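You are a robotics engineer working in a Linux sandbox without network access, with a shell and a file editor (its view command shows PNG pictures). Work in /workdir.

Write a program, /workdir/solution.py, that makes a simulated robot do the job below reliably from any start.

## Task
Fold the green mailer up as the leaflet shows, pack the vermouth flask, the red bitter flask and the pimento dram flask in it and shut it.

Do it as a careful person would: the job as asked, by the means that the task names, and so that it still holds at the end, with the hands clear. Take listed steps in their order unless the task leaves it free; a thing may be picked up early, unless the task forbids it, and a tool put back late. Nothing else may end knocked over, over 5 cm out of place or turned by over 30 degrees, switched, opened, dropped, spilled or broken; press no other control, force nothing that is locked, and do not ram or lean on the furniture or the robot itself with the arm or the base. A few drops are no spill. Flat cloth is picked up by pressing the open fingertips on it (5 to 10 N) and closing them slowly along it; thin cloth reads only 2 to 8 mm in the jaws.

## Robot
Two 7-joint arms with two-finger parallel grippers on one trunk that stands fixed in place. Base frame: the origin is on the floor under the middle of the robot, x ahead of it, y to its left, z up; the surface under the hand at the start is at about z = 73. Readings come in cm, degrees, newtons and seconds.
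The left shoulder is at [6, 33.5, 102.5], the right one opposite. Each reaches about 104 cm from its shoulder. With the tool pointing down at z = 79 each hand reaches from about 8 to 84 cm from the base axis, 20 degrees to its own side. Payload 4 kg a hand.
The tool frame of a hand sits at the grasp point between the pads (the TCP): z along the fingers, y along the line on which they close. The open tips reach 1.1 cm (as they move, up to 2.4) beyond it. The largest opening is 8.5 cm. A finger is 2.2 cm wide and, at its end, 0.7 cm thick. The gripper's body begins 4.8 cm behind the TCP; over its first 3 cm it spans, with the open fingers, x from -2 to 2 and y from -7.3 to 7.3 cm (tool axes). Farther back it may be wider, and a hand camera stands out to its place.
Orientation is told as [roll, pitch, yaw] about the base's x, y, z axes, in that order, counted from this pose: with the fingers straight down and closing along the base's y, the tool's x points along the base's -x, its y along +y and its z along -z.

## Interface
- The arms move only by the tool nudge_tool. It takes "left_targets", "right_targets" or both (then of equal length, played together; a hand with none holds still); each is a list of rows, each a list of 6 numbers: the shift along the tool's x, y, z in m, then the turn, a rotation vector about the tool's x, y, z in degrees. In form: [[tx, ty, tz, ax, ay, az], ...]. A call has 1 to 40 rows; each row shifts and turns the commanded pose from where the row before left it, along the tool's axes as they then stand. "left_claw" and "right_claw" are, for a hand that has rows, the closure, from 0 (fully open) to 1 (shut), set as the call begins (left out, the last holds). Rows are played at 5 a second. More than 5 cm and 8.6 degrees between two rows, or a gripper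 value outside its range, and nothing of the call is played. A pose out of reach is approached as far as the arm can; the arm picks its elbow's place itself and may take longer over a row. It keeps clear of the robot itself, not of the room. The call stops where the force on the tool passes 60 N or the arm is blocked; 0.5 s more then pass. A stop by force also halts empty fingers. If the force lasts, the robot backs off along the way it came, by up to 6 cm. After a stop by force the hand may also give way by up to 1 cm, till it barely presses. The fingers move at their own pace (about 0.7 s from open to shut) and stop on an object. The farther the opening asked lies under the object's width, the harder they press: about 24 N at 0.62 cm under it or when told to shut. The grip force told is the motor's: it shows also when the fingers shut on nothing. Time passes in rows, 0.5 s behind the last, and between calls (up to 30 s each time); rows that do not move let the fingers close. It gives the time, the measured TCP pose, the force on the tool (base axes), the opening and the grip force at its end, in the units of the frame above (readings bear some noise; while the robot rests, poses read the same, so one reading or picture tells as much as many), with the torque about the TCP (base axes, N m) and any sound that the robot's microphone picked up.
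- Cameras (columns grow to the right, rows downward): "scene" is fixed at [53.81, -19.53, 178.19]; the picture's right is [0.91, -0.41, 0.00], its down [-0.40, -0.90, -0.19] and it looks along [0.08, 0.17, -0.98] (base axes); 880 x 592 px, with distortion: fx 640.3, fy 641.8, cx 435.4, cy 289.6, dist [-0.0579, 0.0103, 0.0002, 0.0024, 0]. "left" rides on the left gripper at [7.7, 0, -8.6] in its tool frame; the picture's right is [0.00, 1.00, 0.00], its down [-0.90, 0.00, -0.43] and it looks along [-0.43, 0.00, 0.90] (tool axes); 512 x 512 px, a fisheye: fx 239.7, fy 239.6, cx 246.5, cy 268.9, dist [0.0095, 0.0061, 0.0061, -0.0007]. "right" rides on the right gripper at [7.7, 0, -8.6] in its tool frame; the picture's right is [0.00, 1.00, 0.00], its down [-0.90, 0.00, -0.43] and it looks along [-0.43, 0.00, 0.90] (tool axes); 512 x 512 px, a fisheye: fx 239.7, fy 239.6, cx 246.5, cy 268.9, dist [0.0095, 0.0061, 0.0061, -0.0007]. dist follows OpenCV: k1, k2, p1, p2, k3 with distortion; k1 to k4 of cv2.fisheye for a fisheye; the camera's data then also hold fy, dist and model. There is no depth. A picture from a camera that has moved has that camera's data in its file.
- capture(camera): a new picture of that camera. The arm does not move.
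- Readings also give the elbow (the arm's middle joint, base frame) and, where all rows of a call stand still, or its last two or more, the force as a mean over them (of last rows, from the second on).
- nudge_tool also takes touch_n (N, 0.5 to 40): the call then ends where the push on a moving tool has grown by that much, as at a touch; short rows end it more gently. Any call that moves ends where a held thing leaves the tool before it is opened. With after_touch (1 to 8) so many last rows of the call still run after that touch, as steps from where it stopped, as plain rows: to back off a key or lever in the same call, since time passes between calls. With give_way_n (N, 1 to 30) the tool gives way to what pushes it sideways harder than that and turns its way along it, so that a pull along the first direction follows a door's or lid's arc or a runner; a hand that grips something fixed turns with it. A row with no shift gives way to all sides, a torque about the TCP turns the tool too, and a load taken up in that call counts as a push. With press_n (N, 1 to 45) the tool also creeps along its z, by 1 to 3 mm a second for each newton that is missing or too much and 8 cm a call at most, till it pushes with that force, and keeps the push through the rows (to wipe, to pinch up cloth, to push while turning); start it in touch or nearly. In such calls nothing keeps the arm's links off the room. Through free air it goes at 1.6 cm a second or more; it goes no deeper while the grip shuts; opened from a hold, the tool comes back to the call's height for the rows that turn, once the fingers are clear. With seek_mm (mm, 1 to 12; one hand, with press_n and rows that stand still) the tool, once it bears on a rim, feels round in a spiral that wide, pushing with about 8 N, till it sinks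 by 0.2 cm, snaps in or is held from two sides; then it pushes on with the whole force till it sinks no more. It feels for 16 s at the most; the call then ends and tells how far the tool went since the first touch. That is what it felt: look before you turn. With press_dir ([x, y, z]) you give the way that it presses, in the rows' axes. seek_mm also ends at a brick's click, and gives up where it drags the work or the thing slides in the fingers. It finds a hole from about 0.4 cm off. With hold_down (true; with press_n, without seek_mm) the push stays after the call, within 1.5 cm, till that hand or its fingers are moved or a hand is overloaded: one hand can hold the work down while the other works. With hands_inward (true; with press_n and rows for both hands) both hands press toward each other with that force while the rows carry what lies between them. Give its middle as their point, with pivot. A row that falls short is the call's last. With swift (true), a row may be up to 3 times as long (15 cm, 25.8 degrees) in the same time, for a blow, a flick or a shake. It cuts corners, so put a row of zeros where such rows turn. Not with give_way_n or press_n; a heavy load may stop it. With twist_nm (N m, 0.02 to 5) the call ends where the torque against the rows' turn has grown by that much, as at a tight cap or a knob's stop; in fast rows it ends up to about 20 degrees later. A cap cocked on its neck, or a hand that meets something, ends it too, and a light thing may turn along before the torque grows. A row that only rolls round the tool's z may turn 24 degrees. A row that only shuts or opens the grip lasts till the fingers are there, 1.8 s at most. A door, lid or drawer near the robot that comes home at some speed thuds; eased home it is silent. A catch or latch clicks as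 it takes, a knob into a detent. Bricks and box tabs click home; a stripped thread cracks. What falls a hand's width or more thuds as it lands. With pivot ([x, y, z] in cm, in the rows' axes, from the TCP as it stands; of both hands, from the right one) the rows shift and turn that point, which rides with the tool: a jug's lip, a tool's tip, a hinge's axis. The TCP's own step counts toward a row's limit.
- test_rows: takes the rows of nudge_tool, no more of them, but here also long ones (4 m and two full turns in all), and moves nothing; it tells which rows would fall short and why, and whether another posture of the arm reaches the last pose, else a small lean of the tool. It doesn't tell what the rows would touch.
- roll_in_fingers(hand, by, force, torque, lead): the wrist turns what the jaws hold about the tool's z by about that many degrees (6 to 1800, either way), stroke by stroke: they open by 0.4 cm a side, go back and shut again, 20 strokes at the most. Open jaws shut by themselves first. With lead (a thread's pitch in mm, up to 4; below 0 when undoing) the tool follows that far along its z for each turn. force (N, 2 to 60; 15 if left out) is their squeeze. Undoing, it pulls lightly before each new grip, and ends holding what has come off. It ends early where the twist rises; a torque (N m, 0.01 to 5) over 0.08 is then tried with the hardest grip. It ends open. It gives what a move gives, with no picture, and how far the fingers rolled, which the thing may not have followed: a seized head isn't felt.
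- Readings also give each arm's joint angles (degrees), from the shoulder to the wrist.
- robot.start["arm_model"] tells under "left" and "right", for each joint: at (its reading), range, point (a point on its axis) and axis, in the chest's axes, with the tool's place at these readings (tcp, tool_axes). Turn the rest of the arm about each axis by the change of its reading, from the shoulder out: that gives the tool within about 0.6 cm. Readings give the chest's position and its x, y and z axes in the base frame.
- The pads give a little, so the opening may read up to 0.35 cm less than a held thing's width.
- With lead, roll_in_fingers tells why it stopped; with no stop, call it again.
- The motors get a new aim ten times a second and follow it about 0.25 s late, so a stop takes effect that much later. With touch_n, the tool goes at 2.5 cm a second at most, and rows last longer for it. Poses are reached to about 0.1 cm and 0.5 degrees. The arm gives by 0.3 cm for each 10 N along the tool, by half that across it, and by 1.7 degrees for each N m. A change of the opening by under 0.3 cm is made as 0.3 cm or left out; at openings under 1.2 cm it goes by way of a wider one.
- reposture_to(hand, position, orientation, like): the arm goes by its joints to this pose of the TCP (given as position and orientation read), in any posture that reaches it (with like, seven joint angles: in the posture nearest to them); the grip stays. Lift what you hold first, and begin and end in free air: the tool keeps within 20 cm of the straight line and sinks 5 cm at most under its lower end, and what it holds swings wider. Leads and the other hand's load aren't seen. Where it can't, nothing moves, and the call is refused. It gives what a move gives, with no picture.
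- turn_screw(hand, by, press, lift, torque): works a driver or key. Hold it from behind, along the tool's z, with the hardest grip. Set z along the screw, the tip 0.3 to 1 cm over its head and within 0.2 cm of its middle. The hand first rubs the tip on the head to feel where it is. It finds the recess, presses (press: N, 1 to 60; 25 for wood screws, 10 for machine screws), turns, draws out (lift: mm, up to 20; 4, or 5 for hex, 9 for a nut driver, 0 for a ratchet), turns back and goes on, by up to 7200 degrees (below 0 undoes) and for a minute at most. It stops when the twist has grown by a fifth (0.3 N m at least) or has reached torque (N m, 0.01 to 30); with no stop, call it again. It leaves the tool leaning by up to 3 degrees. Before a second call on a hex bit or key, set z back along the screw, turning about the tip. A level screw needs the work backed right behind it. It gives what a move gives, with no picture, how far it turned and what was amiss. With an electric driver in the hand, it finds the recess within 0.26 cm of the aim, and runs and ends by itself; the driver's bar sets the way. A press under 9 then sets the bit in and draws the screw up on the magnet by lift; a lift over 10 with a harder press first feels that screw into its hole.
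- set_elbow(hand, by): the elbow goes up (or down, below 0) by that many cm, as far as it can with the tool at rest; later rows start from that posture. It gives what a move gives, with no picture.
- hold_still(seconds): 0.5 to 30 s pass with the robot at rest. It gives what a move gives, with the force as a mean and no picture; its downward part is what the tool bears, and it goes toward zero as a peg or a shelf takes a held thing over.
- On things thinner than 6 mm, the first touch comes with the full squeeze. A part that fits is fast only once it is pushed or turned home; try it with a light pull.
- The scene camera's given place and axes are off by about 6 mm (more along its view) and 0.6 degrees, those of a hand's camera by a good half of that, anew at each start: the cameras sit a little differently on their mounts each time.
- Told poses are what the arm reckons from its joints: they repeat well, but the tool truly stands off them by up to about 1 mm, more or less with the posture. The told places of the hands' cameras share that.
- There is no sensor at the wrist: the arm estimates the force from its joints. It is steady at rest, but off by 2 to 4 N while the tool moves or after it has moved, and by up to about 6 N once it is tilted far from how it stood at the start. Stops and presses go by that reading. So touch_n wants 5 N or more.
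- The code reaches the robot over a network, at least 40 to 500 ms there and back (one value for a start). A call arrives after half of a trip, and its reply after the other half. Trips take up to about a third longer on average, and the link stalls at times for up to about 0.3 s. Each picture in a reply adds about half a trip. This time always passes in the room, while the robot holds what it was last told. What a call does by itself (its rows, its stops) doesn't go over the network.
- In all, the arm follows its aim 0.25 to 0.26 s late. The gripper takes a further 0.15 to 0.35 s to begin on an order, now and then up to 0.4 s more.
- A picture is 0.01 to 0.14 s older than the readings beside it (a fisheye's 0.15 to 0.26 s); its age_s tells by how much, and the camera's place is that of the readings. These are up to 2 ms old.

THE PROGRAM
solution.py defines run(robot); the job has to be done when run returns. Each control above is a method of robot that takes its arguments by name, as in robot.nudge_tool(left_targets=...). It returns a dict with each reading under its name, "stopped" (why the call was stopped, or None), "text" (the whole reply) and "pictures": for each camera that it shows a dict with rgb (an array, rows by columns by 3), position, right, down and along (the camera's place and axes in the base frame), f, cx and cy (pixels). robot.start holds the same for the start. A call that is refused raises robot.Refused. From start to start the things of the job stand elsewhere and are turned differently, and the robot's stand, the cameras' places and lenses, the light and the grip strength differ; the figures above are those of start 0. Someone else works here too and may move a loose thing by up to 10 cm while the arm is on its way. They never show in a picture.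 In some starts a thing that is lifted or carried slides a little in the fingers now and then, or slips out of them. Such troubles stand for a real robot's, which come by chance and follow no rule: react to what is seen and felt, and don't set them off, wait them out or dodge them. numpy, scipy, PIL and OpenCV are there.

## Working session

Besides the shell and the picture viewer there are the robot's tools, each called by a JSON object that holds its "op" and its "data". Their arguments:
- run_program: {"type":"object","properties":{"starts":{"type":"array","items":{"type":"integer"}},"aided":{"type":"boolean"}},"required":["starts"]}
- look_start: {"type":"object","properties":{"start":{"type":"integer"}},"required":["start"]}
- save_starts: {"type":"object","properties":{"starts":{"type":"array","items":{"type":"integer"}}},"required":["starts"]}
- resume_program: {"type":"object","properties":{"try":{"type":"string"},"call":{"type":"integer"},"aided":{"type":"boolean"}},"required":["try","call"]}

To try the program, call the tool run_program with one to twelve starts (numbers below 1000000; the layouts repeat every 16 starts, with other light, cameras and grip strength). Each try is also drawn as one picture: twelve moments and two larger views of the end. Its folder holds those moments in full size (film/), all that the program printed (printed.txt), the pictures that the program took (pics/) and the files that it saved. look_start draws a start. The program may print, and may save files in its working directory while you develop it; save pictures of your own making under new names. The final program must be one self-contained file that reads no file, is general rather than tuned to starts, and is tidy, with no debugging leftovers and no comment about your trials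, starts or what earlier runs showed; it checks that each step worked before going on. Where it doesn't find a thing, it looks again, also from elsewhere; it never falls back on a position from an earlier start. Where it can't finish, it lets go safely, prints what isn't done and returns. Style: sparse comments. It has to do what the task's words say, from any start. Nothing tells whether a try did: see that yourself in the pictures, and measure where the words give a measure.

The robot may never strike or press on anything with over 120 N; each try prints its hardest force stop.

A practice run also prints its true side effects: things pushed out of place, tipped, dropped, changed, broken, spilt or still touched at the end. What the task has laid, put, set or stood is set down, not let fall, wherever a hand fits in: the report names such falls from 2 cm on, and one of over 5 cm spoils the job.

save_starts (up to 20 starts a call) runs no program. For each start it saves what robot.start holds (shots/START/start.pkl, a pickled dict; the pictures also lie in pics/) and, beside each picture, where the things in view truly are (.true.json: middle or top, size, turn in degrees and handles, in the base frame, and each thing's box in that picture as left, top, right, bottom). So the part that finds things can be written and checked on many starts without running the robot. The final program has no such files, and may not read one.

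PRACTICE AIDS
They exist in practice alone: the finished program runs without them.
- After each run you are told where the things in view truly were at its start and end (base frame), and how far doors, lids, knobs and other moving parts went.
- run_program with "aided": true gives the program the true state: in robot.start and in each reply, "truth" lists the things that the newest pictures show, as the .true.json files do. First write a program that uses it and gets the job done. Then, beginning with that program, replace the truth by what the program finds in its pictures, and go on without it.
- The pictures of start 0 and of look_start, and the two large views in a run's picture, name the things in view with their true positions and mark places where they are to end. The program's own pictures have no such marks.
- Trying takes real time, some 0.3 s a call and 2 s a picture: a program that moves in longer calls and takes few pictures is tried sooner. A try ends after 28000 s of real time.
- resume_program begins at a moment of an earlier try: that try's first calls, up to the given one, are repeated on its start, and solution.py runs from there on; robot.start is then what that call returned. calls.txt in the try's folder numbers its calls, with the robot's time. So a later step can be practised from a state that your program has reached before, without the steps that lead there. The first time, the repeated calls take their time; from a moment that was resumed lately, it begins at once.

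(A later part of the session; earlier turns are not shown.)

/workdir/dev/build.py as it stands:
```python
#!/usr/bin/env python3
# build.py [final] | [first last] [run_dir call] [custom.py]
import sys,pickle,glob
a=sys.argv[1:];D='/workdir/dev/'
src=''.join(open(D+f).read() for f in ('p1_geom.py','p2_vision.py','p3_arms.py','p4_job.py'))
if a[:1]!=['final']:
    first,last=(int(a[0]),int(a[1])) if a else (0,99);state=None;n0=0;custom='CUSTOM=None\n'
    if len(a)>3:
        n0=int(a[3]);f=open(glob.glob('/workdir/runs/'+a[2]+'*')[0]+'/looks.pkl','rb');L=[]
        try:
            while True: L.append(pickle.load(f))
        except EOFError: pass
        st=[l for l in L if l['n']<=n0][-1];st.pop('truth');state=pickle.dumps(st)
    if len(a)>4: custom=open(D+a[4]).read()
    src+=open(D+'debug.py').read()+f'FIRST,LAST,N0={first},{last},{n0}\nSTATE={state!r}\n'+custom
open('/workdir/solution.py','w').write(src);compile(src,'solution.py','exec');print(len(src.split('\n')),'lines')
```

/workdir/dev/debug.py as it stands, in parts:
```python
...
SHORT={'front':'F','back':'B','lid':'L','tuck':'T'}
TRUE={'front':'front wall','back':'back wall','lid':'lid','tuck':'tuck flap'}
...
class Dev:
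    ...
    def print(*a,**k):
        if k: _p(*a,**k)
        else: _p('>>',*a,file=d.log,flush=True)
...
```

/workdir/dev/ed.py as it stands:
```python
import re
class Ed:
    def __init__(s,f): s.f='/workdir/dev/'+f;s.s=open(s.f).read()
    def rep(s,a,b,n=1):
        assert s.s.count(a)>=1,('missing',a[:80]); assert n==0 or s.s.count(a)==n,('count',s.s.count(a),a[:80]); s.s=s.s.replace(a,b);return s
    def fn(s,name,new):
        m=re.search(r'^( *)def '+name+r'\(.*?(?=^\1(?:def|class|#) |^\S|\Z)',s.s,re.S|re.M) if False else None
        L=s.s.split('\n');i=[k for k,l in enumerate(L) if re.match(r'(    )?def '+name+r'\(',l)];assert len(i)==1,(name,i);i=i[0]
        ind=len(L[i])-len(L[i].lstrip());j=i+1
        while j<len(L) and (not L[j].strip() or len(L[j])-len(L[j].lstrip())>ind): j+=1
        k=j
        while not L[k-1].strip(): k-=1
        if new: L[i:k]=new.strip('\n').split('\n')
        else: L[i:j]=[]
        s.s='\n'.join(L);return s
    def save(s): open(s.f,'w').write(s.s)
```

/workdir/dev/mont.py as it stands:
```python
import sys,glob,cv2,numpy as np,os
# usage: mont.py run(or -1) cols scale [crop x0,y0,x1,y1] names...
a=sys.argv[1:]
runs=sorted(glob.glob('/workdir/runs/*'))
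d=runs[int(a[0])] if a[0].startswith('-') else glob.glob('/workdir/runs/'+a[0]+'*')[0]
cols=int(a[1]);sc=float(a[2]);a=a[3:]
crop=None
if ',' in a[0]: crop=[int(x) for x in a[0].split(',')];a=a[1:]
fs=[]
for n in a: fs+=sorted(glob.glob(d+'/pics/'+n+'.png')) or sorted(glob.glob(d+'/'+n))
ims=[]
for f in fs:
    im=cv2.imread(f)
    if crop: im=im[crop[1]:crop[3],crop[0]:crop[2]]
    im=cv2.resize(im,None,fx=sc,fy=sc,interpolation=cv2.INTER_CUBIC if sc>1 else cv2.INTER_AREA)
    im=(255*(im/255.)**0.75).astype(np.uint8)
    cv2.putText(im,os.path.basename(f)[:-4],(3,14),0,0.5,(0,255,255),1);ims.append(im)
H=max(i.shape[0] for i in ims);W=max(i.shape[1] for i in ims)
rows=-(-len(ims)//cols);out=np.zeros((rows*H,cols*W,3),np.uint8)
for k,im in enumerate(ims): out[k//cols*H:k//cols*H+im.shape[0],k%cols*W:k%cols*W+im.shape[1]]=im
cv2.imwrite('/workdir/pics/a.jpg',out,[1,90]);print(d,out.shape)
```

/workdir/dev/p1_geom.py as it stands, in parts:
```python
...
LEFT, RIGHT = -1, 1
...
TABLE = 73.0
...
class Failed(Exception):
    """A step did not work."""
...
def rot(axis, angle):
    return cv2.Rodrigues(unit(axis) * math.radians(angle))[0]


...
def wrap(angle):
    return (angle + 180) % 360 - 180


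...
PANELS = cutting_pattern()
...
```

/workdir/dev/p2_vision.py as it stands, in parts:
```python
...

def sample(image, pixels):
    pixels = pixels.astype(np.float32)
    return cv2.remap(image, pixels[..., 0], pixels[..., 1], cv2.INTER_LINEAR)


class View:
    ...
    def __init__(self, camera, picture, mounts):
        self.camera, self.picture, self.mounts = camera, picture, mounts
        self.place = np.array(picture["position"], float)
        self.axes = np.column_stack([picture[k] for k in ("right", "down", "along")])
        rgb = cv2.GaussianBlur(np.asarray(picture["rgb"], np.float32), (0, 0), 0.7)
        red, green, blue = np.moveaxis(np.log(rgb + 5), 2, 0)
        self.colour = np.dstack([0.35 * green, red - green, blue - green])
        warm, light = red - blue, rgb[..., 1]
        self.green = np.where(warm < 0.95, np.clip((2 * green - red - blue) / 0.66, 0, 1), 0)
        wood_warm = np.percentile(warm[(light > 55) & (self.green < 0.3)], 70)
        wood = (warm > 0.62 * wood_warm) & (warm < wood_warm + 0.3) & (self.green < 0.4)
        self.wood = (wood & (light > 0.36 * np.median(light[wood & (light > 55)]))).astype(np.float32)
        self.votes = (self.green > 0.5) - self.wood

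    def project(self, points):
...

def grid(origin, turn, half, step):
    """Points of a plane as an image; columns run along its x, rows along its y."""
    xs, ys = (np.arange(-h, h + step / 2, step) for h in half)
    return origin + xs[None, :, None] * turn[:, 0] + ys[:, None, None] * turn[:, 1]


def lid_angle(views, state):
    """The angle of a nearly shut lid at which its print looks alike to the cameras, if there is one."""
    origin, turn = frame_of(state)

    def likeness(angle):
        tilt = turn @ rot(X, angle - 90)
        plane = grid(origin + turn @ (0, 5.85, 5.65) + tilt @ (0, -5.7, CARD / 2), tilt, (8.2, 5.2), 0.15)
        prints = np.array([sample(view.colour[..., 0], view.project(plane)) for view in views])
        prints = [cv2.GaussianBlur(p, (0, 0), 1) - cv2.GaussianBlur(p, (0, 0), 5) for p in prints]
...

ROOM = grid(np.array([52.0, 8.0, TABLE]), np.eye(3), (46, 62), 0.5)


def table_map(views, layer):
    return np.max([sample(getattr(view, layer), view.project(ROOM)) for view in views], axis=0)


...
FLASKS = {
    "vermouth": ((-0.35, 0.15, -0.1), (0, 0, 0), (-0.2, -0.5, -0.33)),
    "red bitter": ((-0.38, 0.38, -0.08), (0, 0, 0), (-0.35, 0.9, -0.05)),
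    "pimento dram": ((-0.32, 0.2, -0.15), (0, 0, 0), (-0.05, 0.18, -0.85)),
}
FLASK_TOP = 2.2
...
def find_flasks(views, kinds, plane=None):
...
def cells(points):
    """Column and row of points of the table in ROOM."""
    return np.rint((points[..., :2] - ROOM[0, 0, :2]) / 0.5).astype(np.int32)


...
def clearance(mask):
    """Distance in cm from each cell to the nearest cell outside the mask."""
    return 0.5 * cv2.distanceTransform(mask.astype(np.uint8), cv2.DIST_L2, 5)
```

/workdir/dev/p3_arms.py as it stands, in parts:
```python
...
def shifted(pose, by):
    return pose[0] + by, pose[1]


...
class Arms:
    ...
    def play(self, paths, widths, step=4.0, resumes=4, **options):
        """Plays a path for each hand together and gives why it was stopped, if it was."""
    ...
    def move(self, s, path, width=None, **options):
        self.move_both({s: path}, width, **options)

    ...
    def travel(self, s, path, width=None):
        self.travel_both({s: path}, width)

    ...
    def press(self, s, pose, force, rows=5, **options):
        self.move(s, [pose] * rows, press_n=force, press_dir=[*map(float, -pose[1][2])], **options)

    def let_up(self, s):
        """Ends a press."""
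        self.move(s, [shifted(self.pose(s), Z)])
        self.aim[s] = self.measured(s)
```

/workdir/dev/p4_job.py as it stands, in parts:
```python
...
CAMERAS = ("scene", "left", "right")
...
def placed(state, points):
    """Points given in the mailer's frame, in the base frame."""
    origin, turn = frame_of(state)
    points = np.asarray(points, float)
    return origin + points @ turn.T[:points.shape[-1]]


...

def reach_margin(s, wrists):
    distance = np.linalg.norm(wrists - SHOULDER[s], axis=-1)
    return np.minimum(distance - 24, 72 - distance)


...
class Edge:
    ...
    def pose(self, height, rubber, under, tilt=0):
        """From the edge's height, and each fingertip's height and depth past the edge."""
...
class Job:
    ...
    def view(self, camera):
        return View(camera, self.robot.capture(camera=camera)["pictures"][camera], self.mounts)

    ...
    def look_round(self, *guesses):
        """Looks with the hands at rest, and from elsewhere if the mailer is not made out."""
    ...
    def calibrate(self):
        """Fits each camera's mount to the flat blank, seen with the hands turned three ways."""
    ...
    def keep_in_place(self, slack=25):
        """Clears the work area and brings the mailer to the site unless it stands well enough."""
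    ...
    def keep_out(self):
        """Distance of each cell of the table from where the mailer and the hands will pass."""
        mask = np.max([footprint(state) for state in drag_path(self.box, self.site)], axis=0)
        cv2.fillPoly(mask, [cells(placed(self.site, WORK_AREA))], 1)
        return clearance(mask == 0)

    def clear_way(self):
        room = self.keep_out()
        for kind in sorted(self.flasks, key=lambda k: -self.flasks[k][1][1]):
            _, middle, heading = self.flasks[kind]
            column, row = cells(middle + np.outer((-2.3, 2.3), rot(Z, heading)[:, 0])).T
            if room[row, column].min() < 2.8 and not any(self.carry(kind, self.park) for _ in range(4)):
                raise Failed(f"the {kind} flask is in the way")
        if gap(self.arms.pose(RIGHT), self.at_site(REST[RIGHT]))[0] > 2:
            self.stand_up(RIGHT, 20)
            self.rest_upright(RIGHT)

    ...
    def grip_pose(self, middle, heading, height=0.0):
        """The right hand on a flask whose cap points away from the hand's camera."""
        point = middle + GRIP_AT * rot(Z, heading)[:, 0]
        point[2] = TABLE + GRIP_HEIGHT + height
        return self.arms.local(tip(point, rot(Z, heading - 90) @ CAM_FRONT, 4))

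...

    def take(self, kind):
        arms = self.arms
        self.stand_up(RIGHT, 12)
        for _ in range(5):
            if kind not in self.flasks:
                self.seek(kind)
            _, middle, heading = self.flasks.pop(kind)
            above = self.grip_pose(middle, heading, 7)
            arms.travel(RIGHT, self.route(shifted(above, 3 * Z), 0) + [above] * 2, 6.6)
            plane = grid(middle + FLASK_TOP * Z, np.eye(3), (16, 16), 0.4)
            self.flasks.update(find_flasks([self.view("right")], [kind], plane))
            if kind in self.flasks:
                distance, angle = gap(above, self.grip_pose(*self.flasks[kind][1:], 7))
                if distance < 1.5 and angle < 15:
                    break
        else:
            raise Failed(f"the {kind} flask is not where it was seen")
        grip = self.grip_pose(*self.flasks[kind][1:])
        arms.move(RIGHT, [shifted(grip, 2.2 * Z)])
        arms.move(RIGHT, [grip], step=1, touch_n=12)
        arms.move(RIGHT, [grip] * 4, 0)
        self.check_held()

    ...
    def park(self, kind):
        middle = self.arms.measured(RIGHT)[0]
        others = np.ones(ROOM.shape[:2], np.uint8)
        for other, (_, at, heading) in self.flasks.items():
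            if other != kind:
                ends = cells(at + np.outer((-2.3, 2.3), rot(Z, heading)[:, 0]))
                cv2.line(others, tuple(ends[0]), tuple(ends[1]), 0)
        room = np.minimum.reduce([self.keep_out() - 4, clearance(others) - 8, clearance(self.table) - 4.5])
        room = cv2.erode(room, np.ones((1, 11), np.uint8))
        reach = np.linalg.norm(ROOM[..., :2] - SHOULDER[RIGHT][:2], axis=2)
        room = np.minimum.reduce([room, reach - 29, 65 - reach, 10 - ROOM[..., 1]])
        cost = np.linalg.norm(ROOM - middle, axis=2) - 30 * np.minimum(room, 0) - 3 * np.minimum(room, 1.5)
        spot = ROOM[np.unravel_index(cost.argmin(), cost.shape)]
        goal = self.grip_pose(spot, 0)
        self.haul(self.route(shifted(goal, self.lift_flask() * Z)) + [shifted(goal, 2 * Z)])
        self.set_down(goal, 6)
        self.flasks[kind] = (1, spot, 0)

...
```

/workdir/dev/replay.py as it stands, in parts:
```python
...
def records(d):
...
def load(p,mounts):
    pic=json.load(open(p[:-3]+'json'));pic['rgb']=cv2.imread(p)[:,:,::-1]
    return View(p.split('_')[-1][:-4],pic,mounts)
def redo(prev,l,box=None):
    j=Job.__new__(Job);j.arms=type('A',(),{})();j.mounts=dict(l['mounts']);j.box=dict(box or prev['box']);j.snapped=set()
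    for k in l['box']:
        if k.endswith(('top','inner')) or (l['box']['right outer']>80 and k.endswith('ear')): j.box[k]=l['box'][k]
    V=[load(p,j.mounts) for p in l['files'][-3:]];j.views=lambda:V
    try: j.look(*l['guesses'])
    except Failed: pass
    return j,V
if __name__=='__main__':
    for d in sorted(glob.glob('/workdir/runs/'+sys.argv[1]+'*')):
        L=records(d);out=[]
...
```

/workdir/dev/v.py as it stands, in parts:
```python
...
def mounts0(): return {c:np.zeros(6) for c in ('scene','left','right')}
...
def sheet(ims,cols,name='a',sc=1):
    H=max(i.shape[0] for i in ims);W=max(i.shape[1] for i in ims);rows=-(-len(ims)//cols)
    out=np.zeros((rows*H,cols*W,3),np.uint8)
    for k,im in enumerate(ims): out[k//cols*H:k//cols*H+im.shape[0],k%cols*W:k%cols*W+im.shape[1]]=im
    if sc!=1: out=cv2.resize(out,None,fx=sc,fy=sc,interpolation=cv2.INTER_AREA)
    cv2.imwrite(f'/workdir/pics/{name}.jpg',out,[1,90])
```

```bash
cd /workdir; cut -c1-230 runs/058_start115/log.txt | sed -n '1,200p' | grep -v "^[0-9]* withdraw" | head -70
```

```text
==== step 0 from call 0 [-35, 46, -72, 83, 44, 82, 142] [3, 21, -37, 82, 13, 81, 140]
## survey n=0 t=0 sup 0.98 err 0.18,-0.15,0.8 
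1 prepare:1487 l -6.7,2.6,35.0 f2,3,1 w8.5 | box(36.9,20.9,73.1 y-112 t0) V(43.8,-6.4,74.1 y133 t0) R(46.8,-18.0,74.1 y126 t0) P(59.6,-9.4,74.1 y-52 t0) 
2 prepare:1487 |   [-27, 12, -47, 90, 9, 82, 159] [3, 21, -37, 82, 13, 81, 140]
3 rest_upright:828 l -15.4,-7.7,24.2 f3,2,1 w8.5 |  
4 rest_upright:829 l -17.7,-6.9,22.7 f3,5,1 w8.5 |  
5 prepare:1487 r 41.8,21.4,35.1 f-0,1,0 w8.5 |  
6 prepare:1487 |   [-94, 72, -98, 113, 30, 65, 175] [-27, 12, -47, 91, 9, 81, 160]
7 rest_upright:828 r 21.7,6.7,24.4 f0,0,0 w8.5 |  
8 rest_upright:829 r 22.8,8.8,22.7 f-0,1,2 w8.5 |  
## look n=11 t=22 sup 0.98 err 0.18,-0.15,0.8 
12 stand_up:824 r 22.8,8.8,22.7 f-1,1,1 w8.5 |  
13 take:1011 r 22.3,16.8,10.1 f-1,-0,0 w6.6 | V(47.0,-7.1,74.1 y130 t0) 
14 take:1013 cap V(52.4,-8.2,74.1 y128 t0)
15 take:1011 r 21.2,23.6,10.1 f-0,-1,1 w6.6 | V(52.9,-8.3,74.1 y128 t0) 
17 take:1011 r 21.0,25.2,10.0 f-1,0,-0 w6.6 |  
19 take:1021 r 20.9,25.2,5.2 f-1,0,1 w6.6 |  
20 take:1022 r 21.0,25.1,3.9 f0,-1,3 w6.6 |  TOUCH
>> vermouth flask: a hand was stopped in row 3 (right hand): the force on the tool changed by as much as was asked; the commanded pose now lies on the row's line, as far along as the tool got
23 rest_upright:828 r 21.7,6.8,24.4 f-1,0,1 w6.6 |  
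24 rest_upright:829 r 22.7,8.9,22.7 f1,1,2 w6.6 |  
## look n=27 t=53 sup 0.98 err 0.19,-0.15,0.8 
28 stand_up:824 r 22.7,8.8,22.7 f-0,0,1 w6.6 |  
32 take:1011 r 20.7,26.0,10.0 f-1,-1,0 w6.6 |  
34 take:1021 r 21.0,24.9,5.3 f1,1,0 w6.6 |  
35 take:1022 r 21.1,25.0,3.9 f-0,-1,3 w6.6 |  TOUCH
>> vermouth flask: a hand was stopped in row 3 (right hand): the force on the tool changed by as much as was asked; the commanded pose now lies on the row's line, as far along as the tool got
38 rest_upright:828 r 21.9,6.8,24.5 f0,-1,0 w6.6 |  
39 rest_upright:829 r 22.8,8.9,22.8 f-0,1,2 w6.6 |  
## look n=42 t=83 sup 0.98 err 0.19,-0.15,0.8 
43 stand_up:824 r 22.8,8.9,22.8 f-1,0,-1 w6.6 |  
47 take:1011 r 20.7,25.9,10.0 f-0,1,1 w6.6 |  
49 take:1021 r 21.0,25.1,5.2 f-0,-0,1 w6.6 |  
50 take:1022 r 21.0,25.2,3.9 f1,-0,3 w6.6 |  TOUCH
>> vermouth flask: a hand was stopped in row 3 (right hand): the force on the tool changed by as much as was asked; the commanded pose now lies on the row's line, as far along as the tool got
53 rest_upright:828 r 21.7,6.7,24.4 f-0,0,0 w6.6 |  
54 rest_upright:829 r 22.8,8.8,22.7 f0,1,1 w6.6 |  
## look n=57 t=111 sup 0.98 err 0.19,-0.14,0.8 
58 stand_up:824 r 22.8,8.8,22.7 f-1,0,-1 w6.6 |  
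62 take:1011 r 20.7,26.0,10.0 f-0,-0,0 w6.6 |  
64 take:1021 r 21.0,25.2,5.2 f-0,1,1 w6.6 |  
65 take:1022 r 21.0,25.3,3.9 f1,-0,3 w6.6 |  TOUCH
>> vermouth flask: a hand was stopped in row 3 (right hand): the force on the tool changed by as much as was asked; the commanded pose now lies on the row's line, as far along as the tool got
68 rest_upright:828 r 21.9,6.8,24.4 f0,1,0 w6.6 |  
69 rest_upright:829 r 22.9,8.9,22.7 f-0,1,0 w6.6 |  
## look n=72 t=139 sup 0.98 err 0.18,-0.15,0.8 
==== FAILED Failed('the vermouth flask is in the way') 
```

```bash
cd /workdir; grep -nE ">>|====| R\(" runs/058_start126/log.txt | cut -c1-200 | head -60; for d in runs/058_*; do echo $(basename $d) $(grep '>>' $d/log.txt | grep -v -e "{" -e lid_angle | cut -c4-70 | sort | uniq -c | tr '\n' ';') $(grep ">> {" $d/log.txt | tail -1 | sed "s/>> //; s/'//g; s/vermouth/V/; s/red bitter/R/; s/pimento dram/P/; s/: /=/g"); done
```

```text
1:==== step 0 from call 0 [-40, 33, -74, 93, 32, 79, 142] [1, 32, -37, 74, 19, 80, 144]
3:1 prepare:1487 l -1.2,1.5,35.0 f-0,-0,-0 w8.5 | box(40.5,25.8,73.2 y-119 t0) V(61.5,-10.5,74.1 y-28 t0) R(38.3,1.2,74.1 y67 t0) P(35.8,-20.5,74.1 y-5 t0) 
17:18 lift_flask:1044 r 22.2,11.4,6.1 f-0,1,1 w4.0 g38 | R(38.2,1.2,77.2 y67 t0) 
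18:19 park:1076 r 37.6,1.7,4.9 f-0,-1,0 w4.0 g38 | R(24.4,-8.0,76.0 y-90 t0) 
19:20 set_down:1051 r 37.7,1.7,3.0 f-0,-0,2 w4.0 g38 | R(24.3,-8.0,74.1 y-90 t0) TOUCH
20:21 set_down:1059 r 37.7,1.7,3.0 f-0,-0,1 w6.0 | R(18.8,-6.5,5.7 y-90 t0)  heard: thud, thud
63:==== step 1 from call 81 [-83, 77, -103, 113, 38, 63, 161] [-48, 45, -82, 129, 32, 12, 139]
79:>> the lid has not come off the table
95:==== step 2 from call 121 [-84, 76, -102, 115, 39, 61, 160] [-48, 44, -80, 128, 20, 13, 152]
114:==== step 3 from call 145 [-82, 80, -106, 115, 43, 65, 156] [-48, 46, -82, 128, 30, 14, 141]
132:==== step 4 from call 166 [-82, 81, -107, 114, 43, 66, 156] [-48, 47, -82, 129, 38, 14, 133]
150:==== step 5 from call 187 [-82, 81, -107, 114, 44, 66, 154] [-48, 48, -84, 128, 38, 16, 133]
251:==== step 6 from call 303 [-83, 76, -103, 114, 38, 63, 161] [-47, 47, -82, 128, 35, 14, 136]
296:==== step 7 from call 357 [-82, 81, -107, 114, 44, 66, 155] [-47, 49, -84, 128, 48, 16, 123]
299:>> {}
314:>> {'vermouth': -3.8}
322:>> red bitter flask: the red bitter flask is not found
330:>> {'vermouth': -3.7}
337:>> red bitter flask: the red bitter flask is not found
345:>> {'vermouth': -3.7}
352:>> red bitter flask: the red bitter flask is not found
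360:>> {'vermouth': -3.7}
367:>> red bitter flask: the red bitter flask is not found
375:>> {'vermouth': -3.8}
382:>> red bitter flask: the red bitter flask is not found
390:>> {'vermouth': -3.7}
397:>> red bitter flask: the red bitter flask is not found
405:>> {'vermouth': -3.7}
412:>> red bitter flask: the red bitter flask is not found
420:>> {'vermouth': -3.7}
427:>> red bitter flask: the red bitter flask is not found
435:>> {'vermouth': -3.8}
442:>> red bitter flask: the red bitter flask is not found
450:>> {'vermouth': -3.7}
457:>> red bitter flask: the red bitter flask is not found
465:>> {'vermouth': -3.8}
472:>> red bitter flask: the red bitter flask is not found
480:>> {'vermouth': -3.7}
487:>> red bitter flask: the red bitter flask is not found
495:>> {'vermouth': -3.7}
502:>> red bitter flask: the red bitter flask is not found
508:==== FAILED Failed('the flasks are not all in the box') 
058_start112 {V=-4.5, R=3.9, P=-0.1}
058_start113 {V=-3.9, R=3.9, P=0.1}
058_start114 {V=-4.6, R=3.8, P=-0.2}
058_start115 4 vermouth flask: a hand was stopped in row 3 (right hand): the force;
058_start116 {V=-4.5, R=4.2, P=0.2}
058_start117 {V=-4.6, R=3.7, P=-0.3}
058_start120 1 vermouth flask: the flask is not in the jaws; {V=-4.5, R=4.2, P=-0.2}
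058_start121 {V=-4.6, R=3.7, P=-0.3}
058_start122 {V=-4.2, R=4.3, P=0.4}
058_start125 {V=-4.3, R=3.7, P=-0.3}
058_start126 13 red bitter flask: the red bitter flask is not found; 1 the lid has not come off the table; {V=-3.7}
058_start127 {V=-4.3, R=4.3, P=0.2}
```

```bash
cd /workdir/dev; cat > tbl.py <<'EOF'
from replay import *
ims=[]
for d in sorted(glob.glob('/workdir/runs/'+sys.argv[1]+'*')):
    L=records(d);M=L[0]['mounts'];V=[load(d+'/pics/000_%s.png'%c,M) for c in CAMERAS]
    t=L[0]['table'];im=np.zeros((*t.shape,3),np.uint8)
    for i,v in enumerate(V): im[...,i]=120*(sample(v.wood,v.project(ROOM))>0.6)
    im[t>0]+=60
    cs,_=cv2.findContours(t,cv2.RETR_LIST,cv2.CHAIN_APPROX_NONE);cv2.drawContours(im,cs,-1,(255,255,255),1)
    im=cv2.resize(im[::-1],None,fx=1.6,fy=1.6,interpolation=cv2.INTER_NEAREST);cv2.putText(im,d[-8:],(3,14),0,.5,(0,255,255),1);ims.append(im)
sheet(ims,6)
EOF
python3 tbl.py 058; python3 mont.py 058_start126 3 0.8 '000_*'; cp ../pics/a.jpg ../pics/b.jpg; python3 tbl.py 058
```

```text
/workdir/runs/058_start126 (474, 2112, 3)
```

View /workdir/pics/a.jpg

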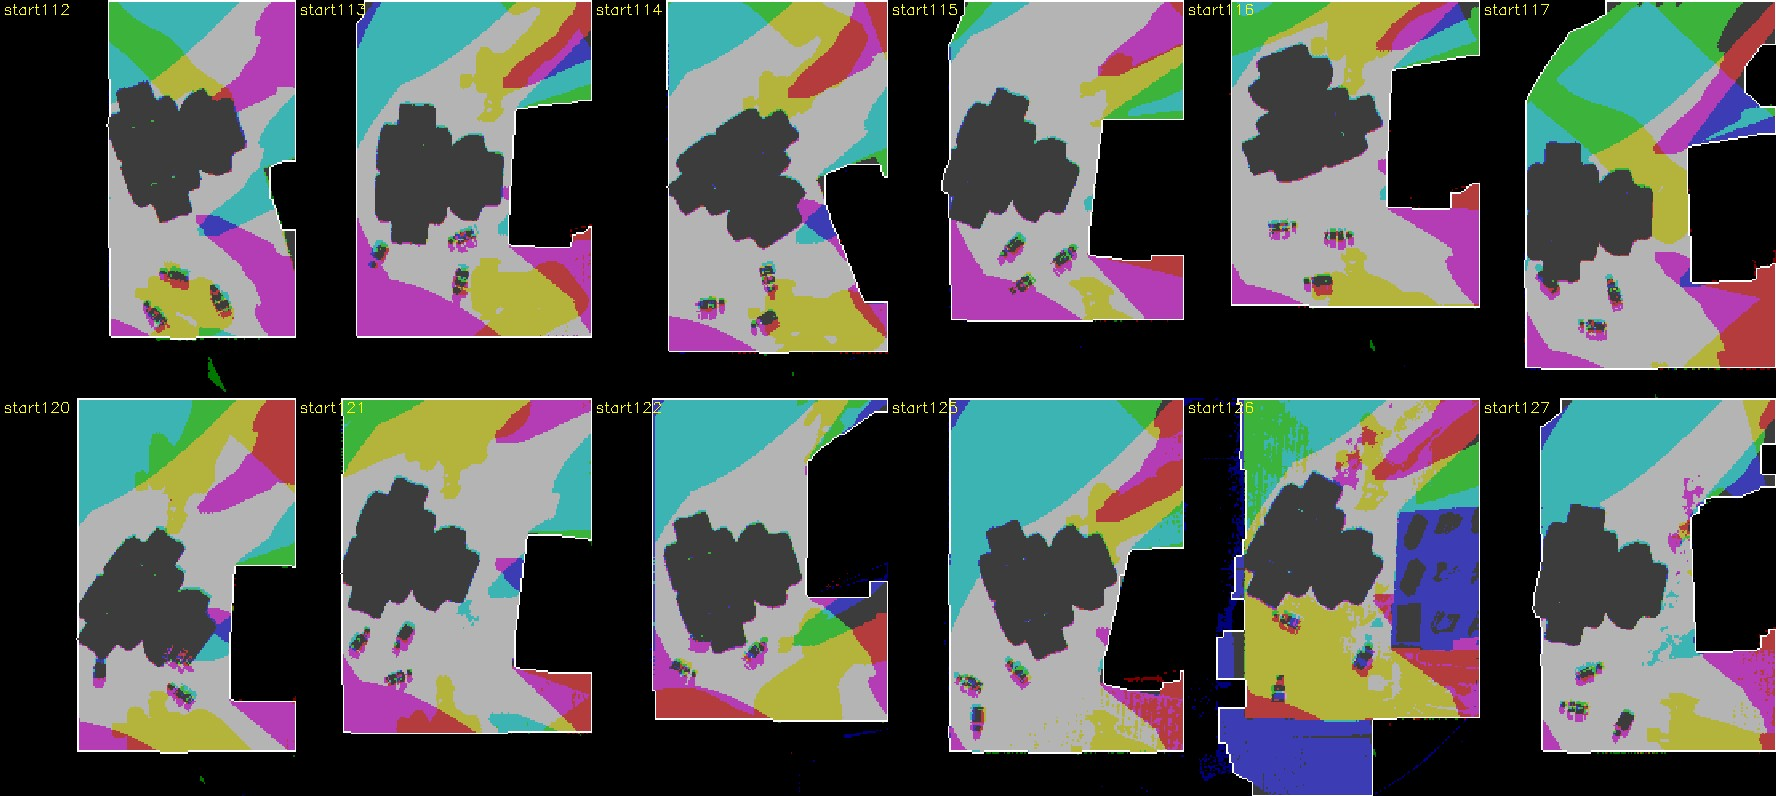

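View /workdir/pics/b.jpg

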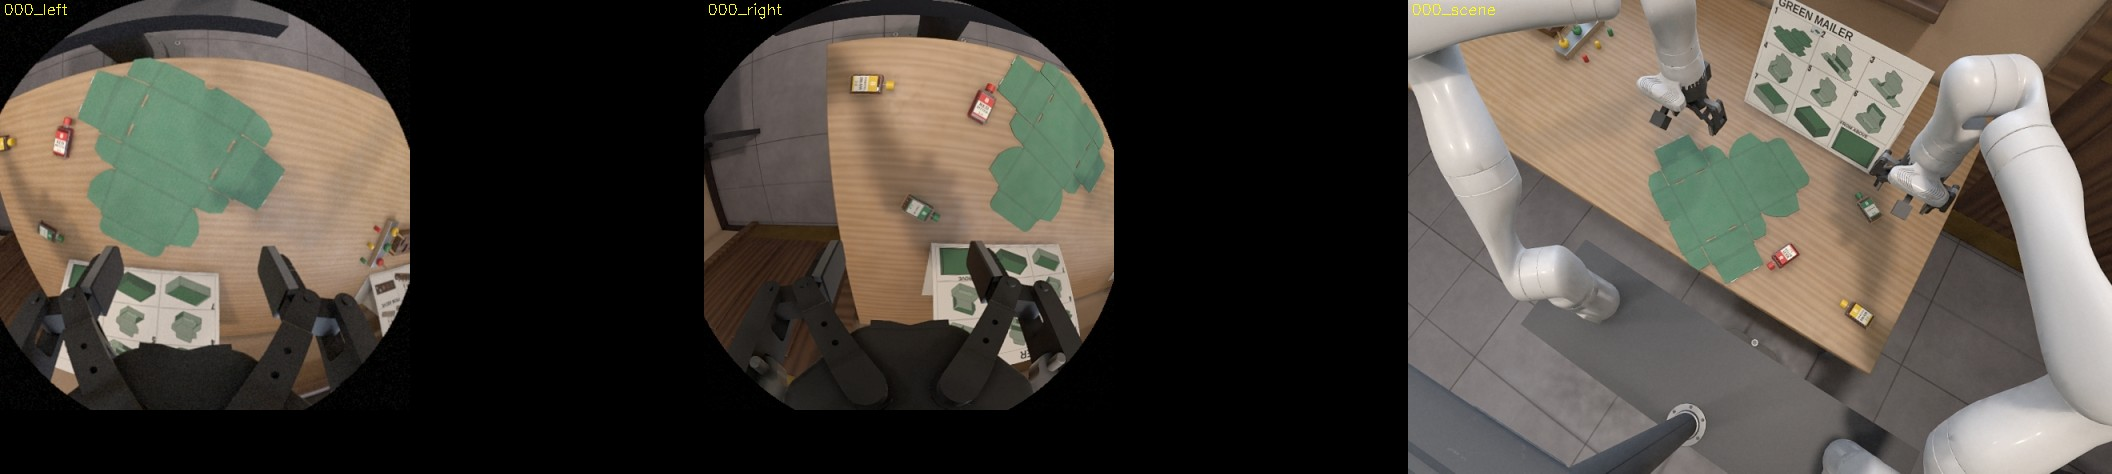

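```bash
cd /workdir/dev; ls ../shots | wc -l; cat > warm.py <<'EOF'
from replay import *
import random
random.seed(1)
fs=glob.glob('/workdir/runs/05[158]_*/pics/000_*.png')
al=glob.glob('/workdir/runs/05[158]_*/pics/*_scene.png');fs+=random.sample(al,250)
al=glob.glob('/workdir/runs/05[158]_*/pics/*t.png');fs+=random.sample(al,300)
R=[]
for f in fs:
    v=load(f,mounts0());rgb=cv2.GaussianBlur(np.asarray(v.picture['rgb'],np.float32),(0,0),0.7)
    r,g,b=np.moveaxis(np.log(rgb+5),2,0);warm=r-b;light=rgb[...,1];ok=(light>55)&(v.green<0.3)
    a=np.percentile(warm[ok],70);w=warm[ok&(warm>0.4)];w2=warm[(light>90)&(v.green<0.3)&(warm>0.4)]
    R.append((f[14:],v.camera,a,np.median(w),np.median(w2) if len(w2) else 0,len(w)/ok.sum(),np.percentile(warm[ok],10)))
pickle.dump(R,open('warm.pkl','wb'))
for c in CAMERAS:
    A=np.array([r[2:] for r in R if r[1]==c]);print(c,len(A));print(np.percentile(A,[0,2,10,50,90,98,100],axis=0).T)
for r in sorted(R,key=lambda r:r[2]-r[3])[:12]+sorted(R,key=lambda r:r[2]-r[3])[-5:]: print(r[0],np.round(r[2:],2))
EOF
python3 warm.py
```

```text
16
scene 286
[[ 0.13  0.3   0.43  0.55  0.61  0.64  0.73]
 [ 0.48  0.49  0.5   0.58  0.63  0.66  0.75]
 [ 0.46  0.47  0.48  0.55  0.62  0.65  0.7 ]
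 [ 0.14  0.27  0.32  0.44  0.52  0.57  0.59]
 [-0.1  -0.02 -0.    0.05  0.12  0.13  0.23]]
left 167
[[ 0.2   0.26  0.48  0.55  0.63  0.67  0.7 ]
 [ 0.41  0.44  0.48  0.53  0.61  0.65  0.68]
 [ 0.41  0.43  0.47  0.53  0.61  0.66  0.96]
 [ 0.    0.03  0.54  0.75  0.84  0.88  0.92]
 [-0.28 -0.16  0.03  0.11  0.19  0.29  0.47]]
right 205
[[ 0.44  0.45  0.5   0.59  0.68  0.71  0.74]
 [ 0.46  0.47  0.51  0.59  0.64  0.68  0.7 ]
 [ 0.44  0.47  0.5   0.57  0.64  0.68  0.69]
 [ 0.41  0.43  0.53  0.7   0.92  0.95  0.97]
 [-0.1  -0.08 -0.03  0.11  0.42  0.54  0.59]]
055_start111/pics/455_scene.png [ 0.13  0.5   0.47  0.14 -0.1 ]
058_start126/pics/000_scene.png [0.16 0.51 0.49 0.25 0.01]
055_start101/pics/219_scene.png [0.31 0.66 0.65 0.29 0.13]
058_start126/pics/074_scene.png [0.19 0.52 0.49 0.26 0.  ]
058_start126/pics/061_scene.png [0.2  0.52 0.49 0.26 0.  ]
055_start105/pics/000_scene.png [0.31 0.62 0.61 0.29 0.07]
055_start111/pics/162_scene.png [ 0.28  0.5   0.47  0.17 -0.02]
055_start103/pics/127_left.png [ 0.23  0.45  0.96  0.   -0.25]
055_start103/pics/345_left.png [ 0.2   0.41  0.41  0.01 -0.27]
055_start111/pics/047_scene.png [ 0.3   0.51  0.49  0.19 -0.01]
055_start103/pics/442_left.png [ 0.21  0.41  0.41  0.   -0.28]
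055_start111/pics/061_left.png [ 0.4   0.58  0.58  0.3  -0.1 ]
055_start100/pics/386_right.png [0.57 0.52 0.51 0.92 0.42]
051_start21/pics/355_right.png [0.74 0.7  0.69 0.97 0.59]
058_start116/pics/032_right.png [0.69 0.64 0.62 0.93 0.54]
055_start100/pics/017_right.png [0.58 0.52 0.5  0.88 0.36]
058_start116/pics/090_right.png [0.69 0.64 0.63 0.85 0.22]
```

```bash
cd /workdir/dev; cat > warm2.py <<'EOF'
from replay import *
R=pickle.load(open('warm.pkl','rb'));O=[]
NEAR=grid(np.array([48.0,5.0,TABLE]),np.eye(3),(20,32),0.5)
for rec in R:
    v=load('/workdir/runs/'+rec[0],mounts0());rgb=cv2.GaussianBlur(np.asarray(v.picture['rgb'],np.float32),(0,0),0.7)
    r,g,b=np.moveaxis(np.log(rgb+5),2,0);warm=r-b;light=rgb[...,1]
    px=v.project(NEAR);w,l,gr=(sample(x.astype(np.float32),px) for x in(warm,light,v.green))
    w=w[(l>55)&(gr<0.3)];top=np.percentile(w,92)
    O.append((rec[0],rec[2],np.median(w[w>top-0.2]),np.percentile(w,85),len(w),np.mean(w>top-0.2)))
A=np.array([o[1:] for o in O]);print(np.percentile(np.column_stack([A[:,1]-A[:,0],A[:,2]-A[:,0],A[:,3],A[:,4]]),[0,2,10,50,90,98,100],axis=0).T)
for r in sorted(O,key=lambda r:r[2]-r[1])[:6]+sorted(O,key=lambda r:r[2]-r[1])[-10:]+sorted(O,key=lambda r:r[2])[:5]: print(r[0],np.round(r[1:],2))
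EOF
python3 warm2.py
```

```text
[[   -0.07    -0.04    -0.02     0.03     0.12     0.18     0.36]
 [   -0.15     0.01     0.03     0.09     0.16     0.21     0.41]
 [  488.     949.68  3601.    5847.    8123.6   8878.32 10449.  ]
 [    0.13     0.48     0.62     0.82     0.94     0.97     1.  ]]
055_start110/pics/319_right.png [   0.54    0.46    0.52 5716.      0.81]
055_start111/pics/018_right.png [   0.59    0.52    0.58 3904.      0.59]
058_start127/pics/000_right.png [   0.5     0.43    0.47 5854.      0.96]
051_start28/pics/000_right.png [   0.63    0.56    0.64 5502.      0.87]
058_start117/pics/347_right.png [   0.56    0.5     0.54 4894.      0.97]
055_start111/pics/000_right.png [   0.54    0.49    0.55 6074.      0.97]
055_start111/pics/061_left.png [   0.4     0.61    0.65 5689.      0.68]
055_start111/pics/000_scene.png [   0.4     0.62    0.66 5993.      0.74]
055_start111/pics/000_scene.png [   0.4     0.62    0.66 5993.      0.74]
055_start111/pics/047_scene.png [   0.3     0.6     0.63 5603.      0.48]
058_start126/pics/061_scene.png [   0.2     0.51    0.55 6443.      0.54]
055_start111/pics/455_scene.png [    0.13     0.45    -0.02 10449.       0.13]
058_start126/pics/074_scene.png [   0.19    0.52    0.56 6078.      0.61]
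055_start105/pics/000_scene.png [   0.31    0.66    0.71 6346.      0.96]
058_start126/pics/000_scene.png [   0.16    0.52    0.57 6224.      0.87]
055_start101/pics/219_scene.png [   0.31    0.66    0.69 8546.      0.63]
055_start103/pics/127_left.png [   0.23    0.28    0.32 1958.      0.97]
055_start103/pics/000_left.png [   0.26    0.3     0.35 5731.      0.95]
055_start103/pics/000_left.png [   0.26    0.3     0.35 5731.      0.95]
055_start103/pics/442_left.png [   0.21    0.31    0.35 6302.      0.82]
055_start103/pics/345_left.png [   0.2     0.33    0.37 5376.      0.73]
```

```bash
cd /workdir/dev; cp p2_vision.py p2_vision.v058; cat > e5.py <<'EOF'
from ed import Ed
e=Ed('p2_vision.py')
e.rep('''        wood_warm = np.percentile(warm[(light > 55) & (self.green < 0.3)], 70)
        wood = (warm > 0.62 * wood_warm) & (warm < wood_warm + 0.3) & (self.green < 0.4)
''','''        # Wood is the warmest of what fills the middle of the table, whatever the colour cast.
        middle = sample(np.where((light > 55) & (self.green < 0.3), warm, np.nan), self.project(MID_TABLE))
        wood_warm = np.median(middle[middle > np.nanpercentile(middle, 92) - 0.2])
        wood = (warm > wood_warm - 0.25) & (warm < wood_warm + 0.3) & (self.green < 0.4)
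''')
e.rep('''def sample(image, pixels):
    pixels = pixels.astype(np.float32)
    return cv2.remap(image, pixels[..., 0], pixels[..., 1], cv2.INTER_LINEAR)
''','''def grid(origin, turn, half, step):
    """Points of a plane as an image; columns run along its x, rows along its y."""
    xs, ys = (np.arange(-h, h + step / 2, step) for h in half)
    return origin + xs[None, :, None] * turn[:, 0] + ys[:, None, None] * turn[:, 1]


ROOM = grid(np.array([52.0, 8.0, TABLE]), np.eye(3), (46, 62), 0.5)
MID_TABLE = grid(np.array([48.0, 5.0, TABLE]), np.eye(3), (20, 32), 0.5)


def sample(image, pixels, outside=0.0):
    pixels = pixels.astype(np.float32)
    return cv2.remap(image, pixels[..., 0], pixels[..., 1], cv2.INTER_LINEAR, borderValue=outside)
''')
e.rep('''        middle = sample(np.where((light > 55) & (self.green < 0.3), warm, np.nan), self.project(MID_TABLE))
''','''        bright = np.where((light > 55) & (self.green < 0.3), warm, np.nan)
        middle = sample(bright, self.project(MID_TABLE), np.nan)
''')
s=open('p2_vision.py').read()
e.save()
s=open('p2_vision.py').read()
g='''def grid(origin, turn, half, step):
    """Points of a plane as an image; columns run along its x, rows along its y."""
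    xs, ys = (np.arange(-h, h + step / 2, step) for h in half)
    return origin + xs[None, :, None] * turn[:, 0] + ys[:, None, None] * turn[:, 1]


'''
i=s.rindex(g);s=s[:i]+s[i+len(g):]
r='''ROOM = grid(np.array([52.0, 8.0, TABLE]), np.eye(3), (46, 62), 0.5)


def table_map'''
assert r in s;s=s.replace(r,'def table_map')
open('p2_vision.py','w').write(s)
EOF
python3 e5.py; sed -n 1,40p p2_vision.py; cat > cmp.py <<'EOF'
from replay import *
cv2.setNumThreads(1)
for d in sorted(glob.glob('/workdir/runs/'+sys.argv[1]+'*'))[int(sys.argv[2])::2]:
    L=records(d);E=[];out=[]
    for prev,l in zip(L,L[1:]):
        if l['tag']!='look' or 'green mailer' not in l['truth']: continue
        if len(E)>45: break
        j,V=redo(prev,l);t=l['truth']['green mailer']
        E.append([[b['x']-t['centre'][0],b['y']-t['centre'][1],wrap(b['yaw']-t['yaw'])] for b in(l['box'],j.box)])
        names={n for g in l['guesses'] for n in g if not n.endswith(('top','inner'))}
        o=['%s %.0f>%.0f/%.0f'%(SHORT[n],l['box'][n],j.box[n],l['all']['green mailer '+TRUE[n]]['now']) for n in sorted(names) if 'green mailer '+TRUE[n] in l['truth'] and abs(l['box'][n]-j.box[n])>5]
        if o: out.append('n%d '%l['n']+' '.join(o))
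    E=np.array(E);print(d[-8:],len(E),'rms',np.sqrt((E**2).mean(0)).ravel(),'max',np.abs(E).max(0).ravel(),'; '.join(out),flush=True)
EOF
(OMP_NUM_THREADS=1 timeout 560 python3 cmp.py 058 0 > c0.txt 2>&1 &  OMP_NUM_THREADS=1 timeout 560 python3 cmp.py 058 1 > c1.txt 2>&1; wait); cat c0.txt c1.txt
```

```text
# ---------------------------------------------------------------- pictures

def grid(origin, turn, half, step):
    """Points of a plane as an image; columns run along its x, rows along its y."""
    xs, ys = (np.arange(-h, h + step / 2, step) for h in half)
    return origin + xs[None, :, None] * turn[:, 0] + ys[:, None, None] * turn[:, 1]


ROOM = grid(np.array([52.0, 8.0, TABLE]), np.eye(3), (46, 62), 0.5)
MID_TABLE = grid(np.array([48.0, 5.0, TABLE]), np.eye(3), (20, 32), 0.5)


def sample(image, pixels, outside=0.0):
    pixels = pixels.astype(np.float32)
    return cv2.remap(image, pixels[..., 0], pixels[..., 1], cv2.INTER_LINEAR, borderValue=outside)


class View:
    """A picture, with its pixels told apart as green card, wood or neither."""

    def __init__(self, camera, picture, mounts):
        self.camera, self.picture, self.mounts = camera, picture, mounts
        self.place = np.array(picture["position"], float)
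        self.axes = np.column_stack([picture[k] for k in ("right", "down", "along")])
        rgb = cv2.GaussianBlur(np.asarray(picture["rgb"], np.float32), (0, 0), 0.7)
        red, green, blue = np.moveaxis(np.log(rgb + 5), 2, 0)
        self.colour = np.dstack([0.35 * green, red - green, blue - green])
        warm, light = red - blue, rgb[..., 1]
        self.green = np.where(warm < 0.95, np.clip((2 * green - red - blue) / 0.66, 0, 1), 0)
        # Wood is the warmest of what fills the middle of the table, whatever the colour cast.
        bright = np.where((light > 55) & (self.green < 0.3), warm, np.nan)
        middle = sample(bright, self.project(MID_TABLE), np.nan)
        wood_warm = np.median(middle[middle > np.nanpercentile(middle, 92) - 0.2])
        wood = (warm > wood_warm - 0.25) & (warm < wood_warm + 0.3) & (self.green < 0.4)
        self.wood = (wood & (light > 0.36 * np.median(light[wood & (light > 55)]))).astype(np.float32)
        self.votes = (self.green > 0.5) - self.wood

    def project(self, points):
        mount = self.mounts[self.camera]
        local = ((points - self.place) @ self.axes - mount[:3]) @ cv2.Rodrigues(np.radians(mount[3:]))[0]
start112 38 rms [0.07 0.07 0.34 0.07 0.07 0.34] max [0.18 0.12 0.57 0.17 0.14 0.59] 
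start114 40 rms [0.15 0.17 0.31 0.15 0.17 0.31] max [0.29 0.41 0.68 0.28 0.4  0.66] 
start116 42 rms [0.21 0.1  0.41 0.21 0.1  0.41] max [0.48 0.19 0.78 0.48 0.19 0.77] 
start120 41 rms [0.07 0.07 0.31 0.07 0.08 0.32] max [0.18 0.17 0.93 0.17 0.18 0.97] 
start122 36 rms [0.07 0.11 0.33 0.07 0.11 0.32] max [0.13 0.21 0.76 0.13 0.21 0.76] 
start126 46 rms [0.18 0.08 0.27 0.18 0.08 0.27] max [0.46 0.18 0.58 0.46 0.18 0.57] 
start113 36 rms [0.12 0.05 0.41 0.12 0.05 0.41] max [0.39 0.12 0.78 0.39 0.12 0.78] 
start115 5 rms [0.19 0.15 0.78 0.19 0.15 0.79] max [0.19 0.15 0.78 0.19 0.16 0.8 ] 
start117 36 rms [0.11 0.05 0.22 0.11 0.05 0.22] max [0.37 0.12 0.4  0.37 0.11 0.38] 
start121 38 rms [0.19 0.14 0.34 0.19 0.13 0.34] max [0.44 0.38 0.54 0.42 0.37 0.56] 
start125 36 rms [0.1  0.07 0.26 0.1  0.07 0.25] max [0.18 0.12 0.48 0.19 0.12 0.48] 
start127 40 rms [0.06 0.14 0.46 0.06 0.14 0.46] max [0.13 0.26 1.06 0.13 0.26 1.06] 
```

```bash
cd /workdir/dev; cat > e6.py <<'EOF'
from ed import Ed
e=Ed('p4_job.py')
e.rep('''def reach_margin(s, wrists):''','''def flask_axis(middle, heading):
    return middle + np.outer((-2.3, 0, 2.3), rot(Z, heading)[:, 0])


def reach_margin(s, wrists):''')
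e.rep('''            _, middle, heading = self.flasks[kind]
            column, row = cells(middle + np.outer((-2.3, 2.3), rot(Z, heading)[:, 0])).T
''','''            column, row = cells(flask_axis(*self.flasks[kind][1:])).T
''')
e.rep('''    def take(self, kind):''','''    def spot_flasks(self, kinds, near):
        plane = grid(near + FLASK_TOP * Z, np.eye(3), (16, 16), 0.4)
        self.flasks.update(find_flasks([self.view("right")], kinds, plane))

    def room_for(self, kind):
        """Distance of each cell of the table from the other flasks and from standing walls."""
        free = np.ones(ROOM.shape[:2], np.uint8)
        rings = [flask_axis(*found[1:]) for other, found in self.flasks.items() if other != kind]
        if self.box["back"] > 40:
            rings.append(placed(self.box, PANELS["base"][3]))
        for ring in rings:
            cv2.polylines(free, [cells(ring)], True, 0)
        return clearance(free)

    def slide_free(self, kind):
        """Slides a flask under the fingertips, away from what lies too near for a grip."""
        arms, (_, middle, heading) = self.arms, self.flasks[kind]
        arms.travel(RIGHT, [self.grip_pose(middle, heading, 7)] * 2)
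        self.spot_flasks(FLASKS, middle)
        room = np.minimum(self.room_for(kind), 9) + 3 * np.minimum(clearance(self.table), 5)

        def merit(way):
            column, row = cells(np.vstack([flask_axis(middle + t * way, heading) for t in (0.3, 1)])).T
            return room[row, column].sum()

        way = max((4 * rot(Z, angle)[:, 0] for angle in range(0, 360, 30)), key=merit)
        arms.move(RIGHT, [self.grip_pose(middle, heading, z) for z in (7, 7, 7, 4, 2)], 0)
        arms.press(RIGHT, arms.pose(RIGHT), 8)
        arms.move(RIGHT, [shifted(arms.pose(RIGHT), arms.turn.T @ way)], step=0.6, press_n=8)
        arms.let_up(RIGHT)

    def take(self, kind):''')
e.rep('''            plane = grid(middle + FLASK_TOP * Z, np.eye(3), (16, 16), 0.4)
            self.flasks.update(find_flasks([self.view("right")], [kind], plane))
''','''            self.spot_flasks([kind], middle)
''')
e.rep('''        arms.move(RIGHT, [grip], step=1, touch_n=12)
        arms.move(RIGHT, [grip] * 4, 0)
''','''        if arms.play({RIGHT: [grip]}, {}, step=1, touch_n=12):
            self.slide_free(kind)
            raise Failed("there was no room for the fingers")
        arms.move(RIGHT, [grip] * 4, 0)
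''')
e.rep('''        others = np.ones(ROOM.shape[:2], np.uint8)
        for other, (_, at, heading) in self.flasks.items():
            if other != kind:
                ends = cells(at + np.outer((-2.3, 2.3), rot(Z, heading)[:, 0]))
                cv2.line(others, tuple(ends[0]), tuple(ends[1]), 0)
        room = np.minimum.reduce([self.keep_out() - 4, clearance(others) - 8, clearance(self.table) - 4.5])
''','''        room = np.minimum.reduce([self.keep_out() - 4, self.room_for(kind) - 8, clearance(self.table) - 4.5])
''')
e.save()
EOF
python3 e6.py; awk 'length>110' p?_*.py; cat > c115.py <<'EOF'
def CUSTOM(job):
    job.look_round()
    job.keep_in_place(3)
    job.calibrate()
EOF
python3 build.py 99 99 058_start115 27 c115.py
```

```text
1676 lines
```

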